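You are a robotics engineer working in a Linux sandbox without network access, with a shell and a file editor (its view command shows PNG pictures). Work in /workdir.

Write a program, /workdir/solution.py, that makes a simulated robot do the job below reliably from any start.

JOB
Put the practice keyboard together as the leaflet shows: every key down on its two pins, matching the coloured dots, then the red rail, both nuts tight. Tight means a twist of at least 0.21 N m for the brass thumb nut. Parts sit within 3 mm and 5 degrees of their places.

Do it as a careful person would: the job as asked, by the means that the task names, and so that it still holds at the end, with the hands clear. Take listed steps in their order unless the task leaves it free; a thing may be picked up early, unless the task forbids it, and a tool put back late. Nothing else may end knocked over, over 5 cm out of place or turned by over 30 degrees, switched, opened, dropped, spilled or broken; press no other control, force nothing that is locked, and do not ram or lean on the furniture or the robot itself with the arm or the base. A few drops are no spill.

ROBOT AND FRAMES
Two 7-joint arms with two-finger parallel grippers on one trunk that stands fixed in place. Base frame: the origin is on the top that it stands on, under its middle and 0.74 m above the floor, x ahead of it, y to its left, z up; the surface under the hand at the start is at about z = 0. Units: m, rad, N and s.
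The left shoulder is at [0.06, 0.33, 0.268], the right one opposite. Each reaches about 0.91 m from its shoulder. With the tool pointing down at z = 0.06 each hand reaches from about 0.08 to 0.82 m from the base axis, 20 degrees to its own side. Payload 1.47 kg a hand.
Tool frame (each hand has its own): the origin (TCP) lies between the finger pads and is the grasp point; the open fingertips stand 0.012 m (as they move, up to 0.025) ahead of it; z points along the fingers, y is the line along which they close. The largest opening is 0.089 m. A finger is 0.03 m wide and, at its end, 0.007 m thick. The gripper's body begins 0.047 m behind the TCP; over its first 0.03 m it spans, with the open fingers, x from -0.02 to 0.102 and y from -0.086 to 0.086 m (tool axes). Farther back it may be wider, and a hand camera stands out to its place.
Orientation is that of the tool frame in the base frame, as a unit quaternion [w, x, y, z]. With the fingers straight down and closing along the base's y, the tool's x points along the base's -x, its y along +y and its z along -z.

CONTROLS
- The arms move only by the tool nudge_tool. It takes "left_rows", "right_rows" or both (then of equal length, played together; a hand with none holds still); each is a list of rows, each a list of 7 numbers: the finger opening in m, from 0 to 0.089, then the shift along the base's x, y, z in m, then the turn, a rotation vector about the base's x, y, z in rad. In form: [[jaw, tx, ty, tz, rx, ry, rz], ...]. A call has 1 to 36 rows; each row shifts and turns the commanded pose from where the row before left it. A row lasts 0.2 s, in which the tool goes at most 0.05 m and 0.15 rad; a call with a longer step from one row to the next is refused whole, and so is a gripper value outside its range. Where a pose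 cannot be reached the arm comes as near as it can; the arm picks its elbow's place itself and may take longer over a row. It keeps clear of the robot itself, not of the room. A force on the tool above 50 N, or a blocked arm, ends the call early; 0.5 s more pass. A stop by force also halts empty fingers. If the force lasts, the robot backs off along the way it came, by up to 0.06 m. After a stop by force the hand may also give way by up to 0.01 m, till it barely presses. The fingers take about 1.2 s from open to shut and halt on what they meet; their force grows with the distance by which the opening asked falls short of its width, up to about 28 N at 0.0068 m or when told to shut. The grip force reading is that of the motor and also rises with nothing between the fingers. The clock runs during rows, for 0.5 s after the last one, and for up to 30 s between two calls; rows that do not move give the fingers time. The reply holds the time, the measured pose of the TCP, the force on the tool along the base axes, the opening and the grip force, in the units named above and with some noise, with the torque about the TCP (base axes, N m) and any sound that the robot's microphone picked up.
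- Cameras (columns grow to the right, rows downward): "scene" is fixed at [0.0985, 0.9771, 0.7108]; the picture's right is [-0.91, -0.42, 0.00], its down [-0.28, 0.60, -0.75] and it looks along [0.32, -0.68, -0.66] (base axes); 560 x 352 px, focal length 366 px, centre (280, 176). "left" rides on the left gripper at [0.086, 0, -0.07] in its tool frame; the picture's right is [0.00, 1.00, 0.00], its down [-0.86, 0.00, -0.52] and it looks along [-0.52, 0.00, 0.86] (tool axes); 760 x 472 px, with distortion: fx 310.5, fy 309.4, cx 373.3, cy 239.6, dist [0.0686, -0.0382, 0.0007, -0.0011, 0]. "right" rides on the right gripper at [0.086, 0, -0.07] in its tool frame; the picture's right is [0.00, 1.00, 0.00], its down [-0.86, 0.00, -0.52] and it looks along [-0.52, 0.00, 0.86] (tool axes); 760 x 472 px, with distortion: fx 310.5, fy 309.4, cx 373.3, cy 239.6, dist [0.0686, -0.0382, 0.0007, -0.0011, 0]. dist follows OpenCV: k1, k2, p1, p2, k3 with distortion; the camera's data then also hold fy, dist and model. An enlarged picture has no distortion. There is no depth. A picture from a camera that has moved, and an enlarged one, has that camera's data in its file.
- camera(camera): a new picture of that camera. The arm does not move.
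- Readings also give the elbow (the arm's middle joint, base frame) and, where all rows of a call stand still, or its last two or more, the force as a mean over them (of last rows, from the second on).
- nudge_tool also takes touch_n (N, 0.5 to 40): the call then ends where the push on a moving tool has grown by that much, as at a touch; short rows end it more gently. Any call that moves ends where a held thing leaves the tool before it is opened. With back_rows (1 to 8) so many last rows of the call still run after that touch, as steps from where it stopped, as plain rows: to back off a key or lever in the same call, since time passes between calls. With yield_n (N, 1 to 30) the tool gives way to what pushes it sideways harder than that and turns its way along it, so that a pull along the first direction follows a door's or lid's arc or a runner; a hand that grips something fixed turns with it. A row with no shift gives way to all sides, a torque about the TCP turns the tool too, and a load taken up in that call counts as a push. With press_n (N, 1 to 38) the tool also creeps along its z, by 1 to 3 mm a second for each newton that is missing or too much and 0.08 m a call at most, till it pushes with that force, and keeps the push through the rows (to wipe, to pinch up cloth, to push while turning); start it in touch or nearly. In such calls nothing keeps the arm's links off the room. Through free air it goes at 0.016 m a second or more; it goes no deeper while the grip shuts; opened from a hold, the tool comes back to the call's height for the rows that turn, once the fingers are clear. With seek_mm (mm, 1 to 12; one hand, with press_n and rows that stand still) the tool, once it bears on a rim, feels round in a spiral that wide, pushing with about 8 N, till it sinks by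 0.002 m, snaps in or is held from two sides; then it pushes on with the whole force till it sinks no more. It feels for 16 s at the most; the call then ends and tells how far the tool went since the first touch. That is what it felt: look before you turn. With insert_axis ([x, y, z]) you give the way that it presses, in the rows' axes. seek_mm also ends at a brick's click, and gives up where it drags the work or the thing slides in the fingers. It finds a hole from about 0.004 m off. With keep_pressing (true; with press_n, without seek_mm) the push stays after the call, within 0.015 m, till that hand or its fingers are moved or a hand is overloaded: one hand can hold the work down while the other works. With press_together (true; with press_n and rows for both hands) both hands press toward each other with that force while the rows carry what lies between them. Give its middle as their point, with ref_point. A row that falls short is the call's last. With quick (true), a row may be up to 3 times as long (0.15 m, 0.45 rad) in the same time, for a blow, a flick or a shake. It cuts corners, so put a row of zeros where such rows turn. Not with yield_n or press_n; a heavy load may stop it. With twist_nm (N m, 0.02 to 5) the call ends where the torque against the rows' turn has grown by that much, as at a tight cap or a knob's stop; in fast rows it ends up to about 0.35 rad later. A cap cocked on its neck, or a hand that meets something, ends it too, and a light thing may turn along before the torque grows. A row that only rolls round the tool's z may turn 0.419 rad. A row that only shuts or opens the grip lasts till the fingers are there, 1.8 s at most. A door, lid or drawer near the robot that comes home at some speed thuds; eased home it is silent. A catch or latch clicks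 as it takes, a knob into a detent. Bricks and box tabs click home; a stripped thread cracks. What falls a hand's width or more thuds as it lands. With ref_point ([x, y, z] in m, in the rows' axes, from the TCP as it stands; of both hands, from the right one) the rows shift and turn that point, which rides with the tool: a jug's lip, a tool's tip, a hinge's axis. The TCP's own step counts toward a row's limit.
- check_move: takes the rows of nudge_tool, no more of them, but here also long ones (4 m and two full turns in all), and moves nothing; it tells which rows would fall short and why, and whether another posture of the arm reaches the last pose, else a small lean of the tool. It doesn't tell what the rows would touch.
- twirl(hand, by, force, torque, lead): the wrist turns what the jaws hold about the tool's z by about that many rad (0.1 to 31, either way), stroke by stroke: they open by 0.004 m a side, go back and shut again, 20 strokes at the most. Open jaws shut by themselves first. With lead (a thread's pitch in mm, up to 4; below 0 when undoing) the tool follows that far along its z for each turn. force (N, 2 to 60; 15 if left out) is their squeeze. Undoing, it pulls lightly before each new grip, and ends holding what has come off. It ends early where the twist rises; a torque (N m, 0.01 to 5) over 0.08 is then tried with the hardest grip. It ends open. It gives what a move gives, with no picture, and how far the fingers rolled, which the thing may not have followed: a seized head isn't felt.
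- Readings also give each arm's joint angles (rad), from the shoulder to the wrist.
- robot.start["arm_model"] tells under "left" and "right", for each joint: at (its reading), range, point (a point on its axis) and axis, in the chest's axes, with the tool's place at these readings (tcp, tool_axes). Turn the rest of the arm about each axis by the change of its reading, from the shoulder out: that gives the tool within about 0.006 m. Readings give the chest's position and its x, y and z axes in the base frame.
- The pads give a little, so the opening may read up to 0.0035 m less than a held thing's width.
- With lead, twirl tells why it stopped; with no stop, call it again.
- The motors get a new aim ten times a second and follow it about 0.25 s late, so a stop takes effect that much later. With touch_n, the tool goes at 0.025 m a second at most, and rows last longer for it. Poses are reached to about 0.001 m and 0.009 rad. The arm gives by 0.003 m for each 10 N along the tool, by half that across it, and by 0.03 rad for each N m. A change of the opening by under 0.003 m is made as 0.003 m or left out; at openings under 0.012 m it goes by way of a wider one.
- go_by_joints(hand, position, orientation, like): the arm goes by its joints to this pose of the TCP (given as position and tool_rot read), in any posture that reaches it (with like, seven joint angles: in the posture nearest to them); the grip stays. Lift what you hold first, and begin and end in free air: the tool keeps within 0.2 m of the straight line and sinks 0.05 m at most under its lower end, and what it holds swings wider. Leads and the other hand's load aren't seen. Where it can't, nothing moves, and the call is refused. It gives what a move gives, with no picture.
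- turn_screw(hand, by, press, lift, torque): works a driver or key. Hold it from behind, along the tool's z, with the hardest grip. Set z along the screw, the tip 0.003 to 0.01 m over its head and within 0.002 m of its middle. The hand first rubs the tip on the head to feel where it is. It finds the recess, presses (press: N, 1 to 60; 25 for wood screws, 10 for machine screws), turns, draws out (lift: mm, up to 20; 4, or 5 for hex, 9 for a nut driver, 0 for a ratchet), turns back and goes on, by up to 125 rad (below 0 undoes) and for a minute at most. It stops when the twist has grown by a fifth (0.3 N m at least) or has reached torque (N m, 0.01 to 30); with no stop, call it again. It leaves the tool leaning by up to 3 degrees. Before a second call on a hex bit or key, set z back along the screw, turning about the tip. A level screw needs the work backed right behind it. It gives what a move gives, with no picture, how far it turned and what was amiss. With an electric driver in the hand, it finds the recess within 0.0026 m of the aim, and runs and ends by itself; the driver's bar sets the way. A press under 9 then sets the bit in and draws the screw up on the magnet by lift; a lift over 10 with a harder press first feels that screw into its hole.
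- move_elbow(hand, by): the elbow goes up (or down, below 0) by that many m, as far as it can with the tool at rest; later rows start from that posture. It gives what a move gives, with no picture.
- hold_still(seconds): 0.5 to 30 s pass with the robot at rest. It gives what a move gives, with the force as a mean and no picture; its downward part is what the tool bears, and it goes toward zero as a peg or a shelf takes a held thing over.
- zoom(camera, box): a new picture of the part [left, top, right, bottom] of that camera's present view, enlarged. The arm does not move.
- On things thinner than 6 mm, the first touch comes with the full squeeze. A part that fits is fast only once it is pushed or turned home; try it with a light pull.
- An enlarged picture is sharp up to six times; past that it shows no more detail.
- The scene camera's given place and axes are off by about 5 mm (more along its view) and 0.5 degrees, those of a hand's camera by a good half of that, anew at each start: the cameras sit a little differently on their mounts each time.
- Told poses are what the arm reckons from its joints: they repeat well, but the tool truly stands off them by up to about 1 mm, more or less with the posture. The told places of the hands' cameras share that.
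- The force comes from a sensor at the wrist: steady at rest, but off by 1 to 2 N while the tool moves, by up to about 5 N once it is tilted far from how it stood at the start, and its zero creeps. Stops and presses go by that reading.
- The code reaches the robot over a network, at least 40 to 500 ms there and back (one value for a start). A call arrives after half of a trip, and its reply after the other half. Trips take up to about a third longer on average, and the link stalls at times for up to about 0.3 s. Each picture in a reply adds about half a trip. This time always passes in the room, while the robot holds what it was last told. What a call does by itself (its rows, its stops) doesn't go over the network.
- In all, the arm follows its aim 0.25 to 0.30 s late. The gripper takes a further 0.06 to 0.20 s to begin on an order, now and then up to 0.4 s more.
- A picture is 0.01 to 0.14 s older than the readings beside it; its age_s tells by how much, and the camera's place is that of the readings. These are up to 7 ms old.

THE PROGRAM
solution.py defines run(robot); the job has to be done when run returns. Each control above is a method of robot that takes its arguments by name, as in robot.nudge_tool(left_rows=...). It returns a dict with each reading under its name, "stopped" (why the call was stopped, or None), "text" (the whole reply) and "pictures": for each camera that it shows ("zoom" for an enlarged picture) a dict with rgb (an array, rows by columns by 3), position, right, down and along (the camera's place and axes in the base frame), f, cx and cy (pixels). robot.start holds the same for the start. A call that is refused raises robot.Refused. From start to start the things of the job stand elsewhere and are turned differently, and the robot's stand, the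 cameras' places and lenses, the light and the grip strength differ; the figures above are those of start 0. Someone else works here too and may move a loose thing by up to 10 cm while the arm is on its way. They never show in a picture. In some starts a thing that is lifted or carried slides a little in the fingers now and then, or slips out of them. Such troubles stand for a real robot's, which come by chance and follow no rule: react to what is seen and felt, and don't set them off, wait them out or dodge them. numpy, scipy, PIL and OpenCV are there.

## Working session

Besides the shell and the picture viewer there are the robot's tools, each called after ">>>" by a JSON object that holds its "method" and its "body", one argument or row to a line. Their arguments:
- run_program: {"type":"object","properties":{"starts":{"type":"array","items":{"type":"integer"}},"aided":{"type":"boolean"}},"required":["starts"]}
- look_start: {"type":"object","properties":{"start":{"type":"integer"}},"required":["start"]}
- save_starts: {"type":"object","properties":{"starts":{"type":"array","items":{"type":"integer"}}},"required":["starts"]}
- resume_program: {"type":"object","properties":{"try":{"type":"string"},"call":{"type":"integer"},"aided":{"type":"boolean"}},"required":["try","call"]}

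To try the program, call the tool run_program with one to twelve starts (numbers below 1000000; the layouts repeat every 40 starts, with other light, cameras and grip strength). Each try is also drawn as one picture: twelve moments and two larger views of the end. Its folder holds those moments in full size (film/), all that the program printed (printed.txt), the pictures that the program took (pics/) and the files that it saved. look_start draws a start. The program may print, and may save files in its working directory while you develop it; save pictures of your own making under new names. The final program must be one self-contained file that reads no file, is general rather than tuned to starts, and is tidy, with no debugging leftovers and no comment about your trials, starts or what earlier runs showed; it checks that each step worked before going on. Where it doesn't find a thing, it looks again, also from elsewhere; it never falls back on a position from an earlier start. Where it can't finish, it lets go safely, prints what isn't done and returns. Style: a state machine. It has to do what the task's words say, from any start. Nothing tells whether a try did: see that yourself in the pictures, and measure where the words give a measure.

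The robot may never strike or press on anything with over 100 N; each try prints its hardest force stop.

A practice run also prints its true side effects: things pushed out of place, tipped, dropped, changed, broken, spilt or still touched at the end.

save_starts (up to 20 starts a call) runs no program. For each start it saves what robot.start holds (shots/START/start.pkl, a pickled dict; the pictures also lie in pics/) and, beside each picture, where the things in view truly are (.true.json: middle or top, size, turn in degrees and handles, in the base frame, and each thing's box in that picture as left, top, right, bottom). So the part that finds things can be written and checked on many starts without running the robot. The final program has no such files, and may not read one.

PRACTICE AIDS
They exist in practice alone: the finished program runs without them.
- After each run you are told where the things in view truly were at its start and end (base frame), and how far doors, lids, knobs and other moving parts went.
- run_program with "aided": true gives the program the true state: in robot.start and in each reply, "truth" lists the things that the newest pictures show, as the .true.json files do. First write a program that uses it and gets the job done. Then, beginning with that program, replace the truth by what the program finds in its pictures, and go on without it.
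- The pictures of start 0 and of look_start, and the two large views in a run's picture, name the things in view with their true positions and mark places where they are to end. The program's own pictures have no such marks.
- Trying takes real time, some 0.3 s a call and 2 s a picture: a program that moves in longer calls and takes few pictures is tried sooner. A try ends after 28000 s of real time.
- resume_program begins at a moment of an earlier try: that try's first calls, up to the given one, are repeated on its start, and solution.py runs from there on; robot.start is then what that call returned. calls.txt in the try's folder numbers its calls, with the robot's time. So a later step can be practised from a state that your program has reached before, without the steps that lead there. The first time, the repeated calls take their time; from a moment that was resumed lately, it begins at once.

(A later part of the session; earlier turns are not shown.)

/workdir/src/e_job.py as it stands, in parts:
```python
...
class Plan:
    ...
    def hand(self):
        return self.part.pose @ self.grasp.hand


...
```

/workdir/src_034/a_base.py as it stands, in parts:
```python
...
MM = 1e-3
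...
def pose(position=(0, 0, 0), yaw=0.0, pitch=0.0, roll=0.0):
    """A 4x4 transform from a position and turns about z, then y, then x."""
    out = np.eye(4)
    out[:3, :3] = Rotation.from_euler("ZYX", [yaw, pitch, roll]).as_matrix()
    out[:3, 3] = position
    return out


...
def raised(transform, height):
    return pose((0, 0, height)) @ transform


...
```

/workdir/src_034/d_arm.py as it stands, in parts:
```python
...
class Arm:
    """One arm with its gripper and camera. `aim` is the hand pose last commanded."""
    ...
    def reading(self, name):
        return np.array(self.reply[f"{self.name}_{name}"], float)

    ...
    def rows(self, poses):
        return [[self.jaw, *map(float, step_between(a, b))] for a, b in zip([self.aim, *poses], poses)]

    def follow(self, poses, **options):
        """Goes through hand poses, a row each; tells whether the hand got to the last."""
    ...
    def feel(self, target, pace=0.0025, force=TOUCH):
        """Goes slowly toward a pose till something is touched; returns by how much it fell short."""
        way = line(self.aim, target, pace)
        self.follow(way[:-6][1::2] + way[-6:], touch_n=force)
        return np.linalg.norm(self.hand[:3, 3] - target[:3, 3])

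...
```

```bash
cd /workdir && awk '/thumb nut 1/{f=1} f' runs/034_start50/log.txt | head -75 | cut -c1-200; grep "mount \[" runs/034_start50/log.txt
```

```text
locate call 364 t 714.6 thumb nut 1 left elbow z 0.503 [ 0.3 -0.8 -0.8  2.  -0.5  1.7 -2.3]
    p112 detect nut [120.1 77.6 -0.0 | -0 -0 0] 0.91 44 0.91
    plan nut left cost 1.34 open 0.0394 w 0.0274 along 0.000 q 0 left 0  [126.  78.  32.] [180. -15.   0.] SHIFT
grasp call 367 t 719.7 thumb nut 1 left elbow z 0.4821 [ 0.5 -0.9  0.7  2.8  0.5  1.1  0.8]
    F [0.7 0.9 0.2] [-0.06  0.07  0.03] w 0.0279 held [0.0 0.0 -0.0 | 0 0 0]  SHIFT
shift call 371 t 733.4 thumb nut 1 left elbow z 0.562 [ 0.5 -0.2  0.8  2.9  0.7  0.6  0.6]
      ! 372 nudge_tool stopped in row 4 (left hand): the held thing left the tool [] [0.13 0.08 0.17]
recover call 372 t 735.0 thumb nut 1 left elbow z 0.5209 [ 0.5 -0.7  0.6  2.7  0.6  1.3  0.7]
choose call 375 t 739.2 thumb nut 1 left elbow z 0.5161 [ 0.5 -0.7  0.5  2.7  0.5  1.4  0.7]
hunt call 375 t 739.2 thumb nut 1 left elbow z 0.5161 [ 0.5 -0.7  0.5  2.7  0.5  1.4  0.7]
    p116 anyhow nut [120.  66.  11.] az 110 tilt 159 0.89 201
      ? truth nut [0.12, 0.068, 0.008] 22.0 0
    missing {} astray []
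choose call 386 t 761.4 thumb nut 1 right elbow z 0.481 [-0.1 -0.8  1.1  2.1  0.6  1.5  1.5]
    plan nut left cost 1.34 open 0.0394 w 0.0274 along 0.000 q 0 left 0  [124.  72.  32.] [-135.  -15.    0.] SHIFT
locate call 390 t 778.0 thumb nut 1 left elbow z 0.4771 [ 0.4 -0.9 -0.8  2.  -0.6  1.8 -2.2]
    p117 detect nut [119.9 67.6 -0.0 | 0 -0 0] 0.95 44 0.97
    plan nut left cost 1.34 open 0.0394 w 0.0274 along 0.000 q 0 left 0  [124.  71.  32.] [-135.  -15.    0.] SHIFT
grasp call 393 t 784.2 thumb nut 1 left elbow z 0.463 [ 0.4 -1.   0.8  2.7  0.5  1.3  1.6]
    F [0.9 0.5 0.4] [-0.04  0.14 -0.01] w 0.0276 held [0.0 0.0 0.0 | 0 0 0]  SHIFT
shift call 397 t 797.8 thumb nut 1 left elbow z 0.557 [ 0.5 -0.3  0.9  3.   1.1  0.5  1.1]
    p118 search nut [1.4 0.0 -0.6 | -0 8 0] sh 0.71 e 0.69 n 34 col 0.04
    F [0.3 0.4 0. ] [-0.06  0.06  0.02] w 0.0339 held   CHOOSE
choose call 403 t 812.6 thumb nut 1 left elbow z 0.558 [0.3 0.1 0.3 2.5 0.1 0.9 0.4]
    plan nut left cost 0.55 open 0.0394 w 0.0274 along 0.000 q 0 left 0  [330. 120.  30.] [86.  0.  0.] 
locate call 404 t 814.2 thumb nut 1 left elbow z 0.5651 [ 0.2 -0.1  0.3  2.3  0.2  1.2  0.4]
    p119 detect nut [331.4 117.3 -0.0 | 0 -0 0] 1.00 44 0.85
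    plan nut left cost 0.55 open 0.0394 w 0.0274 along 0.000 q 0 left 0  [331. 117.  30.] [90. -0. -0.] 
grasp call 406 t 821.5 thumb nut 1 left elbow z 0.545 [ 0.6 -0.6  0.   2.8  0.3  0.6 -0.7]
    p120 fit nut [-0.4 -0.1 -0.0 | -0 -0 0] sh 0.95 e 0.90 n 44 col 0.95
    F [0.7 0.4 0.2] [-0.06  0.1   0.01] w 0.0276 held [0.0 0.0 0.0 | 0 0 0]  CARRY
carry call 411 t 837.2 thumb nut 1 left elbow z 0.559 [ 0.6  0.   0.1  2.7 -0.   0.4 -0.9]
    p121 search nut [-0.3 0.6 0.1 | -0 -2 -0] sh 0.97 e 1.00 n 33 col 0.97
    p121 search dots [-0.3 0.4 -0.3 | 0 -0 4] sh 0.93 e 0.95 n 91 col 0.66
    p121 fit frame [-0.1 -0.0 -0.2 | 0 -0 0] sh 0.91 e 0.95 n 93 col 0.66
    F [ 0.5  0.2 -0.5] [-0.03  0.1  -0.04] w 0.0276 held [-0.3 0.6 0.1 | -0 -2 -0]  LOWER
lower call 414 t 840.4 thumb nut 1 left elbow z 0.5652 [ 0.7 -0.2 -0.1  2.5  0.5  0.7 -1.3]
    p122 search nut [0.3 -0.1 -0.4 | -0 1 0] sh 1.00 e 1.00 n 34 col 0.97
      ~ miss left [-1.1 -0.7 4.0 | -0 1 -3] [-2.2  1.7  6.5]
      ! 418 nudge_tool  ['the left tool went since the first touch: [-0.0035, 0.0043, -0.0012]'] [0.5  0.04 0.1 ]
    F [4.4 0.5 2.9] [-0.09  0.15  0.01] w 0.0267 held [0.0 0.5 -0.4 | -0 -1 -0] short 0.5 RECOVER
recover call 418 t 863.7 thumb nut 1 left elbow z 0.5329 [ 0.6  0.3 -0.   2.1  0.1  0.7 -1.1]
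      ~ miss left [-0.2 3.0 -3.1 | 4 -1 -4] [ 0.5  0.1 -0.5]
shift call 420 t 866.8 thumb nut 1 left elbow z 0.5459 [ 0.6  0.2 -0.   2.   0.1  0.9 -1.1]
    p123 search nut [0.0 0.7 1.8 | 0 15 -0] sh 0.78 e 0.88 n 32 col 0.97
    F [0.6 0.4 0.1] [-0.07  0.11  0.01] w 0.0327 held   CHOOSE
choose call 426 t 880.2 thumb nut 1 left elbow z 0.554 [ 0.6  0.1  0.   2.4 -0.   0.6 -1. ]
    plan nut left cost 0.55 open 0.0394 w 0.0274 along 0.000 q 0 left 0  [410. 100.  30.] [86.  0.  0.] 
locate call 427 t 881.8 thumb nut 1 left elbow z 0.565 [ 0.6 -0.1  0.   2.3 -0.   0.9 -1.1]
    p124 detect nut [410.6 101.4 -0.0 | -0 -0 0] 1.00 44 0.77
    plan nut left cost 0.55 open 0.0394 w 0.0274 along 0.000 q 0 left 0  [411. 101.  30.] [90.  0. -0.] 
grasp call 429 t 890.8 thumb nut 1 left elbow z 0.5651 [ 0.5 -0.2 -0.   2.6  0.3  0.6 -0.8]
    p125 fit nut [-0.3 0.2 -0.0 | -0 -0 0] sh 0.98 e 0.95 n 44 col 0.96
    F [0.7 0.2 0.1] [-0.03  0.13  0.02] w 0.0267 held [0.0 0.0 0.0 | 0 0 0]  CARRY
carry call 434 t 908.1 thumb nut 1 left elbow z 0.5429 [ 0.5  0.2  0.   2.4 -0.   0.5 -1. ]
      ! 435 nudge_tool stopped in row 4 (left hand): the held thing left the tool [] [0.41 0.1  0.17]
recover call 435 t 909.5 thumb nut 1 left elbow z 0.5651 [ 0.5 -0.1  0.1  2.3  0.   0.9 -1. ]
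choose call 438 t 913.8 thumb nut 1 left elbow z 0.566 [ 0.5 -0.1  0.1  2.3  0.   1.  -1. ]
hunt call 438 t 913.8 thumb nut 1 left elbow z 0.566 [ 0.5 -0.1  0.1  2.3  0.   1.  -1. ]
      ? tilted 126 brass thumb nut [0.431, 0.145, 0.008] -38.0 180
    p129 anyhow nut [431. 144.   8.] az 148 tilt 177 0.78 180
    p133 anyhow nut [431. 144.   8.] az -158 tilt 174 0.84 381
      ? truth nut [0.431, 0.145, 0.008] -38.0 180
    missing {} astray ['nut']
choose call 454 t 947.1 thumb nut 1 left elbow z 0.5649 [ 0.7 -0.1 -0.2  2.4  0.   1.  -2.6]
    plan nut left cost 5.30 open 0.0454 w 0.0274 along 0.000 q 0 left 102  [428. 145.  30.] [-23. -30.   0.] SHIFT
grasp call 456 t 959.4 thumb nut 1 left elbow z 0.5649 [ 0.7 -0.1 -0.2  2.3  0.   1.  -2.6]
    F [ 0.7 -0.4 -0.6] [-0.09  0.1  -0.02] w 0.0279 held [0.0 0.0 0.0 | 0 0 0]  SHIFT
shift call 460 t 974.9 thumb nut 1 left elbow z 0.532 [-1.9 -0.3  2.3  2.8 -0.5 -0.5 -2.5]
      ! 463 nudge_tool stopped in row 25 (left hand): the force on the tool changed by as much as was asked [] [0.41 0.11 0.03]
    F [ 0.7  0.1 -0.4] [-0.12  0.12 -0.02] w 0.0339 held   CHOOSE
choose call 465 t 993.3 thumb nut 1 left elbow z 0.561 [-0.6 -0.1  1.3  2.7 -2.1  0.4  2.7]
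hunt call 466 t 994.9 thumb nut 1 left elbow z 0.458 [-0.7 -1.   1.1  2.6 -1.9 -0.5  2.6]
      ! 467 nudge_tool  ["left hand out of reach, approached as far as the arm can: row 3 (row 3: the arm would meet the robot's body; short by 0.011 m and 0.14 rad)"] [0.39 0.12 0.18]
      ~ miss left [70.0 -32.9 -69.0 | 483 449 -1047] [ 0.6 -0.1 -0.2]
    mount [-0.16 -0.13  0.57  0.62  3.17 -1.8 ] [411.1 -62.4 -0.4 | 1 1 -75] 0.8371166865790521 7
    mount [ 0.27 -1.01 -3.53 -1.72  0.28  4.74] [411.5 -62.2 1.1 | 1 -0 -76] 0.853328019131128 7
```

```bash
cd /workdir && for r in runs/034_start*; do echo "== $r"; awk '/^lower.*thumb nut/{f=1; next} /^[a-z]/{f=0} f' $r/log.txt | grep -v search | cut -c1-170; done
```

```text
== runs/034_start46
    F [ 0.3 -1.3  1.2] [ 0.12  0.23 -0.01] w 0.0268 held [-0.9 0.7 -0.8 | -0 10 0] short 0.1 TIGHTEN
      ! 577 nudge_tool stopped in row 11 (right hand): the force on the tool changed by as much as was asked [] [ 0.56 -0.07  0.11]
      ! 578 nudge_tool stopped in row 5 (right hand): it sank and bears again, or is held from two sides ['the right tool went since the first touch: [-0.0006, -0.0009, -
    F [0.  0.1 1. ] [ 0.04 -0.16 -0.01] w 0.0276 held [0.4 -1.6 1.5 | 0 11 0] short 0.3 TIGHTEN
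== runs/034_start47
    F [ 0.  -0.3  0.2] [ 0.08  0.03 -0.02] w 0.0276 held [-0.6 -0.9 -0.4 | 0 28 -0] short 0.6 TIGHTEN
      ! 763 nudge_tool stopped in row 11 (right hand): the force on the tool changed by as much as was asked [] [ 0.46 -0.2   0.11]
    F [-0.7  0.2  0.8] [-0.06 -0.03 -0.02] w 0.0268 held [0.9 -0.3 0.3 | 0 1 0] short 0.8 TIGHTEN
== runs/034_start48
      ~ miss right [-1.0 0.5 4.4 | -1 -1 2] [-2.  -1.1  6.4]
      ! 462 nudge_tool stopped in row 5 (right hand): it sank and bears again, or is held from two sides ['the right tool went since the first touch: [-0.0006, -0.0007, -
    F [0.9 0.5 0.6] [ 0.02  0.06 -0.01] w 0.0262 held [-1.9 -0.9 0.9 | 0 -1 -0] short 0.6 TIGHTEN
    F [-0.2 -0.5  1.6] [-0.06  0.12 -0.01] w 0.0269 held [0.3 -0.7 -0.0 | 0 6 -0] short 1.6 TIGHTEN
== runs/034_start50
      ~ miss left [-1.1 -0.7 4.0 | -0 1 -3] [-2.2  1.7  6.5]
      ! 418 nudge_tool  ['the left tool went since the first touch: [-0.0035, 0.0043, -0.0012]'] [0.5  0.04 0.1 ]
    F [4.4 0.5 2.9] [-0.09  0.15  0.01] w 0.0267 held [0.0 0.5 -0.4 | -0 -1 -0] short 0.5 RECOVER
    F [-0.3  1.2  0.3] [0.02 0.09 0.01] w 0.0279 held [-0.3 0.7 -0.5 | -0 3 0] short 0.2 TIGHTEN
    F [-2.3  0.   3.1] [-0.07 -0.18  0.04] w 0.0267 held [-0.3 0.1 -0.4 | 0 -7 0] short 1.7 TIGHTEN
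== runs/034_start52
    F [-0.4  0.9  2.6] [0.   0.02 0.03] w 0.0281 held [0.6 0.9 -0.2 | -0 -14 -0] short 1.3 TIGHTEN
    F [ 0.4 -0.4  0. ] [ 0.01  0.12 -0.02] w 0.0275 held [0.7 0.1 -0.6 | -0 -8 -0] short 1.2 TIGHTEN
== runs/034_start53
      ! 440 nudge_tool stopped in row 11 (right hand): the force on the tool changed by as much as was asked [] [0.41 0.1  0.11]
      ! 441 nudge_tool stopped in row 5 (right hand): it sank and bears again, or is held from two sides ['the right tool went since the first touch: [-0.0002, -0.0007, -
    F [0.1 1.1 1.3] [0.04 0.   0.  ] w 0.0264 held [-1.0 0.2 0.2 | -0 11 0] short 0.5 TIGHTEN
    F [-2.1 -2.2  5.4] [0.07 0.09 0.02] w 0.0267 held [-0.0 -0.4 -0.1 | 0 -12 0] short 1.7 TIGHTEN
== runs/034_start54
    F [ 2.1 -2.2  0.8] [ 0.06  0.02 -0.04] w 0.0277 held [1.4 -0.1 -0.0 | -0 14 0] short 0.6 TIGHTEN
      ! 527 nudge_tool stopped in row 11 (right hand): the force on the tool changed by as much as was asked [] [ 0.47 -0.11  0.11]
      ! 528 nudge_tool stopped in row 5 (right hand): it sank and bears again, or is held from two sides ['the right tool went since the first touch: [-0.0047, -0.0043, -
    F [ 0.4 -0.5  0.3] [ 0.04  0.04 -0.03] w 0.0269 held [0.2 -1.2 0.9 | -0 1 -0] short 0.3 TIGHTEN
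== runs/034_start55
== runs/034_start56
== runs/034_start58
      ! 543 nudge_tool stopped in row 11 (right hand): the force on the tool changed by as much as was asked [] [ 0.47 -0.01  0.11]
    F [-0.5  0.1  0.1] [-0.01 -0.09  0.03] w 0.0276 held [0.4 -0.3 -0.4 | 0 -12 -0] short 1.1 TIGHTEN
    F [ 1.7 -1.2  2. ] [-0.02 -0.09  0.04] w 0.0264 held [0.4 0.1 -0.4 | -0 8 0] short 0.8 TIGHTEN
== runs/034_start60
    F [ 0.   1.1 -0.8] [ 0.1  -0.09 -0.03] w 0.0275 held [1.3 -0.1 -0.5 | -0 4 0] short -0.2 TIGHTEN
    F [ 0.7 -2.9  1.5] [0.04 0.07 0.02] w 0.028 held [0.4 -0.3 0.4 | 0 6 -0] short 1.2 TIGHTEN
== runs/034_start61
    F [-0.1  1.6  1.1] [-0.02  0.02  0.02] w 0.0275 held [0.9 -0.3 -0.3 | -0 -11 -0] short 0.3 TIGHTEN
      ! 569 nudge_tool stopped in row 9 (left hand): the force on the tool changed by as much as was asked [] [0.48 0.09 0.11]
    F [-0.2 -0.4  0.2] [-0.08  0.   -0.03] w 0.0269 held [0.5 0.5 -0.3 | -0 -13 0] short 2.1 TIGHTEN
```

```bash
cd /workdir && cut -c1-260 runs/031_start17/printed.txt | head -50; cut -c1-300 runs/032_start17/printed.txt | head -20;  awk '/thumb nut 2/{f=1} f' runs/034_start54/log.txt | grep "dots\|frame\|^[a-z]\|went" | cut -c1-220 | head -20
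```

```text
[503.1 -99.4 119. ] 0.0267 [-1.4 -0.1 -1.6]
-1.5 -1.5 from [-1.3 -1.7] to [-1.  -1.7  2.7] F [0.4 0.  0. ] 
-0.75 -1.5 from [-0.7 -1. ] to [-0.8 -1.4  2.8] F [0.1 0.  0.2] 
0.0 -1.5 from [ 0.1 -1.8] to [-0.5 -1.5  1.5] F [-0.4 -0.1  0.2] stop
0.75 -1.5 from [ 0.6 -1.4] to [ 0.4 -1.6  6.3] F [-0.3  0.1  0.7] stop
1.5 -1.5 from [ 2.2 -1.2] to [ 1.5 -1.6  7.2] F [-0.3  0.   0.8] stop
-1.5 -0.75 from [-1.4 -0.6] to [-1.1 -1.2  2.2] F [ 2.2 -1.3  0.4] 
-0.75 -0.75 from [-0.6  0.2] to [-0.9 -0.8  1.4] F [ 0.3 -0.3 -2. ] stop
0.0 -0.75 from [-0.3 -0.7] to [-0.4 -1.1  6.1] F [-0.5 -0.2  0.6] stop
0.75 -0.75 from [ 1.7 -0.5] to [ 1.1 -0.7  7.2] F [-0.3 -0.2  1.2] stop
1.5 -0.75 from [ 1.5 -0.5] to [ 1.6 -0.3  7.5] F [-0.2 -0.4  1.1] stop
-1.5 0.0 from [-1.7 -0.4] to [-1.5 -0.3  2.1] F [0.1 0.1 0.3] 
-0.75 0.0 from [-1.  -0.3] to [-1.  -0.8  1.4] F [ 0.4  0.2 -2.2] stop
0.0 0.0 from [-0.2  0.2] to [-0.6 -0.5  5.8] F [-0.2 -0.5  0.6] stop
0.75 0.0 from [1.  0.2] to [1.1 0.3 7.3] F [-0.1  0.1  0.9] stop
1.5 0.0 from [ 1.6 -0.2] to [1.4 0.3 7.3] F [-0.2  0.   1.1] stop
-1.5 0.75 from [-1.3  0.8] to [-1.   0.2  5. ] F [-0.1 -0.4  0. ] stop
-0.75 0.75 from [-1.5  0.9] to [-1.1  0.3  5.9] F [-0.5 -1.   0.4] stop
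0.0 0.75 from [0.4 1.2] to [0.1 0.8 6.8] F [ 0.  -0.2  0.9] stop
0.75 0.75 from [0.9 1.3] to [0.8 1.  7.4] F [0.2 0.1 1. ] stop
1.5 0.75 from [1.  1.3] to [1.8 0.8 7.4] F [-0.2 -0.2  0.8] stop
-1.5 1.5 from [-2.1  1.2] to [-1.1  0.9  6.3] F [ 0.2 -0.3  0.6] stop
-0.75 1.5 from [-1.1  2. ] to [-1.4  1.9  7.3] F [-0.1 -0.1  1. ] stop
0.0 1.5 from [0.  1.4] to [0.3 1.7 7.2] F [ 0.1 -0.3  0.7] stop
0.75 1.5 from [0.8 1.7] to [0.5 1.7 7.1] F [-0.1  0.   1.1] stop
1.5 1.5 from [1.5 1.5] to [1.8 1.3 7.1] F [-0.1 -0.1  0.9] stop
[503.  -99.3 119.4] 0.0267 [-1.3 -0.1 -1.4]
0 0 from [-0.3  0.1] to [-0.5 -1.8  0.8] [-1.4  1.4 -1.4] F [ 0.4 -0.1  0.6] dt 3.5 stopped in row 5 (right hand): it sank and bears again, or is held from two sides; the commanded pose is now the measured one ['the right tool went since the first touch: [-0.0007, -0.0011, -0.0054]']
1.0 -1 from [ 0.7 -1.3] to [-0.8 -1.8  0.8] [ 0.   0.  -1.4] F [0.6 0.4 0.8] dt 4.1 stopped in row 5 (right hand): it sank and bears again, or is held from two sides; the commanded pose is now the measured one ['the right tool went since the first touch: [-0.0017, -0.0004, -0.0057]']
0.5 0.8 from [0.6 1.2] to [-1.  -1.1  0.9] [-1.4  1.4  0. ] F [0.5 0.4 1.1] dt 4.7 stopped in row 5 (right hand): it sank and bears again, or is held from two sides; the commanded pose is now the measured one ['the right tool went since the first touch: [-0.0017, -0.0023, -0.0061]']
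-3 -3 from [-3.4 -2.7] to [-1.9 -0.3  0.8] [0. 0. 0.] F [ 1.2 -0.3  1.5] dt 5.7 stopped in row 5 (right hand): it sank and bears again, or is held from two sides; the commanded pose is now the measured one ['the right tool went since the first touch: [0.0003, 0.0028, -0.0061]']
-1 -3.5 from [-0.7 -3.9] to [-2.7  0.1  0.7] [ 0.   0.  -1.4] F [0.6 0.4 1.1] dt 7.3 stopped in row 5 (right hand): it sank and bears again, or is held from two sides; the commanded pose is now the measured one ['the right tool went since the first touch: [-0.0022, 0.0038, -0.0061]']
-3.5 0 from [-3.4 -0.2] to [-6.1  0.3  0.2] [12.7 -4.4 35.4] F [ 4.6 -0.5  3.1] dt 18.2 None ['the right tool went since the first touch: [-0.0028, -0.0002, -0.0006]']
1.5 1.5 from [1.5 1.4] to [-0.9 -2.   1.3] [ 4.3 -4.2 -4.3] F [ 0.1 -0.2  1.2] dt 8.4 stopped in row 5 (right hand): it sank and bears again, or is held from two sides; the commanded pose is now the measured one ['the right tool went since the first touch: [-0.0021, -0.0034, -0.0011]']
0 0 from [0.  0.1] to [-5.8 -6.9  1.1] [ -4.2  -9.8 -24.1] F [ 6.  -8.3  5.5] dt 11.6 None ['the right tool went since the first touch: [-0.0057, -0.0071, 0.0001]']
locate call 497 t 1054.5 thumb nut 2 left elbow z 0.5229 [ 0.1 -0.7 -0.7  2.  -0.4  1.6 -2.4]
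grasp call 500 t 1060.3 thumb nut 2 left elbow z 0.4421 [ 0.1 -1.1  0.7  2.7  0.7  1.4  1.2]
shift call 504 t 1074.8 thumb nut 2 left elbow z 0.5482 [ 0.1 -0.4  1.3  2.8  1.1  0.7  0.8]
choose call 510 t 1092.7 thumb nut 2 left elbow z 0.5611 [ 0.4 -0.3  0.2  3.  -0.4  0.3 -2.1]
locate call 514 t 1107.8 thumb nut 2 right elbow z 0.4741 [ 0.5 -0.9 -0.8  2.  -0.7  1.8 -2.1]
grasp call 516 t 1113.5 thumb nut 2 right elbow z 0.537 [ 1.1  0.3 -0.2  1.9  0.4  0.8 -1.3]
carry call 521 t 1129.6 thumb nut 2 right elbow z 0.486 [ 1.2  0.6 -0.2  1.9  0.1  0.7 -1. ]
    p132 search dots [0.5 -0.3 0.2 | 0 0 -2] sh 0.92 e 0.95 n 91 col 0.66
    p132 fit frame [0.0 -0.2 0.1 | 0 0 -1] sh 0.91 e 0.95 n 92 col 0.66
lower call 524 t 1133.7 thumb nut 2 right elbow z 0.5452 [ 0.9 -0.5 -0.5  2.7  0.2  0.7 -1.2]
      ! 528 nudge_tool stopped in row 5 (right hand): it sank and bears again, or is held from two sides ['the right tool went since the first touch: [-0.0047, -0.0043, -0.0004]'] [ 0.46 -0.11  0.11]
tighten call 529 t 1156.5 thumb nut 2 right elbow z 0.5509 [ 0.9  0.1 -0.4  2.3  0.1  0.7 -1.2]
release call 617 t 1417.1 thumb nut 2 right elbow z 0.5501 [ 0.5  0.2  0.   2.3 -0.   0.7 -3. ]
inspect call 619 t 1420.2 thumb nut 2 right elbow z 0.556 [ 0.5  0.1  0.   2.2 -0.   0.8 -3. ]
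    p135 search dots [-2.7 -2.5 -0.1 | -0 -0 -21] sh 0.85 e 0.79 n 128 col 0.94
    p135 fit frame [-0.0 -0.2 -0.0 | 0 -0 -2] sh 0.82 e 0.80 n 136 col 0.94
choose call 621 t 1424.1 thumb nut 2 right elbow z 0.5539 [ 0.4 -0.5  0.1  2.7  0.6  0.8 -1.5]
finish call 621 t 1424.1 thumb nut 2 right elbow z 0.5539 [ 0.4 -0.5  0.1  2.7  0.6  0.8 -1.5]
```

```bash
cd /workdir && sed -n '521,531p' runs/034_start54/calls.txt | cut -c1-200; head -3 runs/034_start54/calls.txt; sed -n '/^TOOL_TO/p;/^def pose/,/^def flat/p' src/a_base.py
```

```text
521 1129.6 s nudge_tool
522 1131.2 s nudge_tool
523 1133.7 s nudge_tool
524 1133.9 s camera
525 1136.8 s nudge_tool
526 1137.0 s camera
527 1140.3 s nudge_tool
528 1156.5 s nudge_tool
529 1156.8 s camera
530 1159.4 s nudge_tool
531 1163.0 s nudge_tool
1 1.3 s nudge_tool
2 2.7 s nudge_tool
3 5.6 s nudge_tool
def pose(position=(0, 0, 0), yaw=0.0, pitch=0.0, roll=0.0):
    """A 4x4 transform from a position and turns about z, then y, then x."""
    out = np.eye(4)
    out[:3, :3] = Rotation.from_euler("ZYX", [yaw, pitch, roll]).as_matrix()
    out[:3, 3] = position
    return out


def twists(sixes):
    """4x4 transforms from rows of a shift and a rotation vector."""
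    out = np.tile(np.eye(4), (len(sixes), 1, 1))
    out[:, :3, :3] = Rotation.from_rotvec(sixes[:, 3:6]).as_matrix()
    out[:, :3, 3] = sixes[:, :3]
    return out


def twist(six):
    return twists(np.array([six], float))[0]


def inverse(transform):
    out = np.eye(4)
    out[:3, :3] = transform[:3, :3].T
    out[:3, 3] = -transform[:3, :3].T @ transform[:3, 3]
    return out


def apply(transform, points):
    return np.asarray(points, float) @ transform[:3, :3].T + transform[:3, 3]


def heading(transform):
    """The direction of a pose's x axis, seen from above."""
    return float(np.arctan2(transform[1, 0], transform[0, 0]))


def raised(transform, height):
    return pose((0, 0, height)) @ transform


def flat(transform):
TOOL_TO_HAND = np.diag([-1.0, 1.0, -1.0, 1.0])
```

```bash
cd /workdir && cat > x_wig.py <<'E'

np.set_printoptions(suppress=True,linewidth=200,precision=1)
def run(robot):
    a=Arm.__new__(Arm); a.robot=robot; a.name='right'; a.side=-1; a.jaw=0.0
    a.reply=robot.hold_still(seconds=0.5); a.aim=a.hand; a.mount_error=np.zeros(6)
    h0=a.hand.copy(); print(h0[:3,3]*1e3, a.opening, a.reading('force'))
    g0=raised(h0,-.014)
    def st(): return f"{(a.hand[:3,3]-g0[:3,3])*1e3} F{a.reading('force')}"
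    for k,(dx,dy) in enumerate([(0,0),(1.0,1),(-1,1),(1,-1),(-1.5,-1.5),(2,0),(0,2),(-2.5,0),(0,-2.5),(0,0)]):
        g=pose((dx*MM,dy*MM,0))@g0; up=raised(g,.014)
        a.follow([up,up]); 
        short=a.feel(g,.001,9); out=[st()]
        for r in (0.7,1.3,2.0,2.6):
            if a.hand[2,3]-g[2,3]<.0025: break
            c=a.aim.copy(); c[:2,3]=g[:2,3]
            way=[pose((r*MM*np.cos(t),r*MM*np.sin(t),0))@c for t in np.arange(13)*np.pi/6]+[c]
            a.reply=robot.nudge_tool(right_rows=a.rows(way),press_n=4); a.aim=c.copy(); a.aim[2,3]=a.hand[2,3]
            out.append(st()+(' '+a.reply['stopped'][:50] if a.reply['stopped'] else ''))
            if k==0 and r==.7: print([l for l in a.reply['text'].split('\n') if not l.startswith(('left_','right_','chest','t:','truth'))])
        print(dx,dy,' | '.join(out))
        a.follow([raised(a.aim,0.004),raised(a.aim,0.008),raised(a.aim,0.012)]); print('      up',(a.hand[:3,3]-a.aim[:3,3])*1e3)
E
python3 dev.py x_wig.py
```

```text
(no output)
```

>>> {"method": "resume_program", "body": {
  "try": "034_start54",
  "call": 526,
  "aided": true
}}

```text
start 54: the program ran to its end; ended at 1280 s after 54 calls; force stops 0; side effects: kb nut1 is still touched; picture: runs/035_start54/film.png
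truly, at the start (base frame, m): key frame middle [0.38, -0.01, 0.042], turned -85.0 degrees; white c key middle [0.322, -0.296, 0.011], turned -92.0 degrees; white d key middle [0.327, 0.228, 0.011], turned -86.0 degrees; white e key middle [0.344, -0.164, 0.011], turned -90.0 degrees; white f key middle [0.338, -0.444, 0.011], turned 99.0 degrees; white g key middle [0.323, 0.155, 0.011], turned -90.0 degrees; white a key middle [0.338, -0.25, 0.011], turned -90.0 degrees; white b key middle [0.238, 0.425, 0.011], turned -86.0 degrees; white top c key middle [0.34, 0.315, 0.011], turned -90.0 degrees; black key middle [0.366, 0.187, 0.017], turned -90.0 degrees; black key middle [0.366, 0.273, 0.017], turned -90.0 degrees; black key middle [0.354, 0.368, 0.017], turned -84.0 degrees; black key middle [0.369, -0.197, 0.017], turned -90.0 degrees; black key middle [0.334, -0.351, 0.017], turned -92.0 degrees; key stop rail middle [0.172, -0.01, 0.007], turned -95.0 degrees; brass thumb nut middle [0.083, -0.145, 0.008], turned 23.0 degrees
truly, at the end (base frame, m): key frame middle [0.38, -0.012, 0.042], turned -85.0 degrees; white c key middle [0.378, 0.071, 0.042], turned -85.0 degrees; white d key middle [0.379, 0.047, 0.042], turned -85.0 degrees; white e key middle [0.382, 0.024, 0.042], turned -85.0 degrees; white f key middle [0.384, 0.001, 0.042], turned -85.0 degrees; white g key middle [0.385, -0.023, 0.042], turned -85.0 degrees; white a key middle [0.388, -0.046, 0.042], turned -85.0 degrees; white b key middle [0.39, -0.07, 0.042], turned -85.0 degrees; white top c key middle [0.391, -0.093, 0.042], turned -85.0 degrees; black key middle [0.403, 0.063, 0.048], turned -85.0 degrees; black key middle [0.406, 0.035, 0.048], turned -85.0 degrees; black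 key middle [0.415, -0.059, 0.048], turned -85.0 degrees; black key middle [0.41, -0.005, 0.048], turned -85.0 degrees; black key middle [0.412, -0.033, 0.048], turned -85.0 degrees; key stop rail middle [0.459, -0.004, 0.064], turned -85.0 degrees; brass thumb nut middle [0.469, -0.106, 0.098], turned 54.0 degrees
[ 470.  -105.9  120.1] 0.0272 [ 0.2 -0.9 -0.6]
["right joints allow a turn about the tool's z of: [4.887, -1.92]"]
0 0 [-0.8 -0.4  3.9] F[-0.2 -1.  -0.6] | [-0.6 -0.6  0.3] F[-4.9 -4.7  4. ]
      up [ 0.3  0.1 -0.8]
1.0 1 [0.7 1.2 6.2] F[ 0.  -0.7  0.5] | [1.7 1.4 6.2] F[-1.1 -1.4  4.7] | [1.4 1.1 6.2] F[ 0.1 -1.   3.3] | [-0.1 -0.6  4.7] F[-3.3 -4.3  2.3] | [-0.4 -1.2  0.2] F[-4.7 -3.8  1.9]
      up [0.3 0.1 0.7]
-1 1 [-0.7  1.3  6.1] F[-0.2 -0.3  0.7] | [-0.4 -0.1  5.1] F[ 1.5 -2.8  2.9] | [-0.4 -0.3  1.5] F[ 1.3 -3.5 -0.5]
      up [-0.4 -0.4  0.4]
1 -1 [ 0.8 -1.2  5.5] F[-0.6 -0.4  0.1] | [ 0.2 -0.6  4.5] F[-2.6 -0.4  3. ] | [-0.1 -1.   0.2] F[-4.5 -1.5  4.3]
      up [ 0.1  0.3 -0.6]
-1.5 -1.5 [-0.9 -1.4  0.5] F[-0.7 -1.   2.6]
      up [ 0.4  0.1 -1. ]
2 0 [2.2 0.4 6.5] F[ 0.1 -0.7  0.6] | [ 2.1 -0.3  6. ] F[ 0.1 -0.2  3.2] | [ 2.4 -0.2  6. ] F[ 0.5 -0.9  3.3] | [ 2.5 -0.2  6. ] F[ 1.3 -1.   2.8] | [-0.8 -1.9  0.3] F[-3.3 -3.1  0.4]
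      up [-0.1 -0.2  1. ]
0 2 [-0.3  2.   6.4] F[-0.2 -0.5  1.2] | [-0.2  1.9  6.4] F[-0.9  0.   3.8] | [0.3 1.7 6.4] F[ 1.5 -0.7  3. ] | [0.1 1.5 6.4] F[ 0.9 -0.7  1.3] | [0.9 1.6 6.4] F[ 1.3 -1.1  2.8]
      up [ 0.1 -0.4 -0.9]
-2.5 0 [-2.3 -0.1  6.1] F[-0.1 -0.4  0.9] | [-2.5  0.2  6.1] F[-0.4 -0.7  3.5] | [-2.5 -0.4  6.1] F[ 0.4 -0.5  3.5] | [-1.1 -1.8  2.9] F[ 2.1 -2.6  0.6] | [-1.  -1.6  0.1] F[ 0.2 -5.5  3.1]
      up [ 0.3 -0.2 -0.7]
0 -2.5 [-0.4 -2.3  4.3] F[-0.2 -0.1 -0.2] | [-0.7 -2.   0.4] F[-3.2 -0.3  2.8]
      up [ 0.2  0.  -0.8]
0 0 [0.4 0.1 6.3] F[-0.3  0.1  1. ] | [-0.7 -1.7  0.4] F[-0.3 -2.9 -1.7]
      up [-0.1 -0.2  0.8]
```

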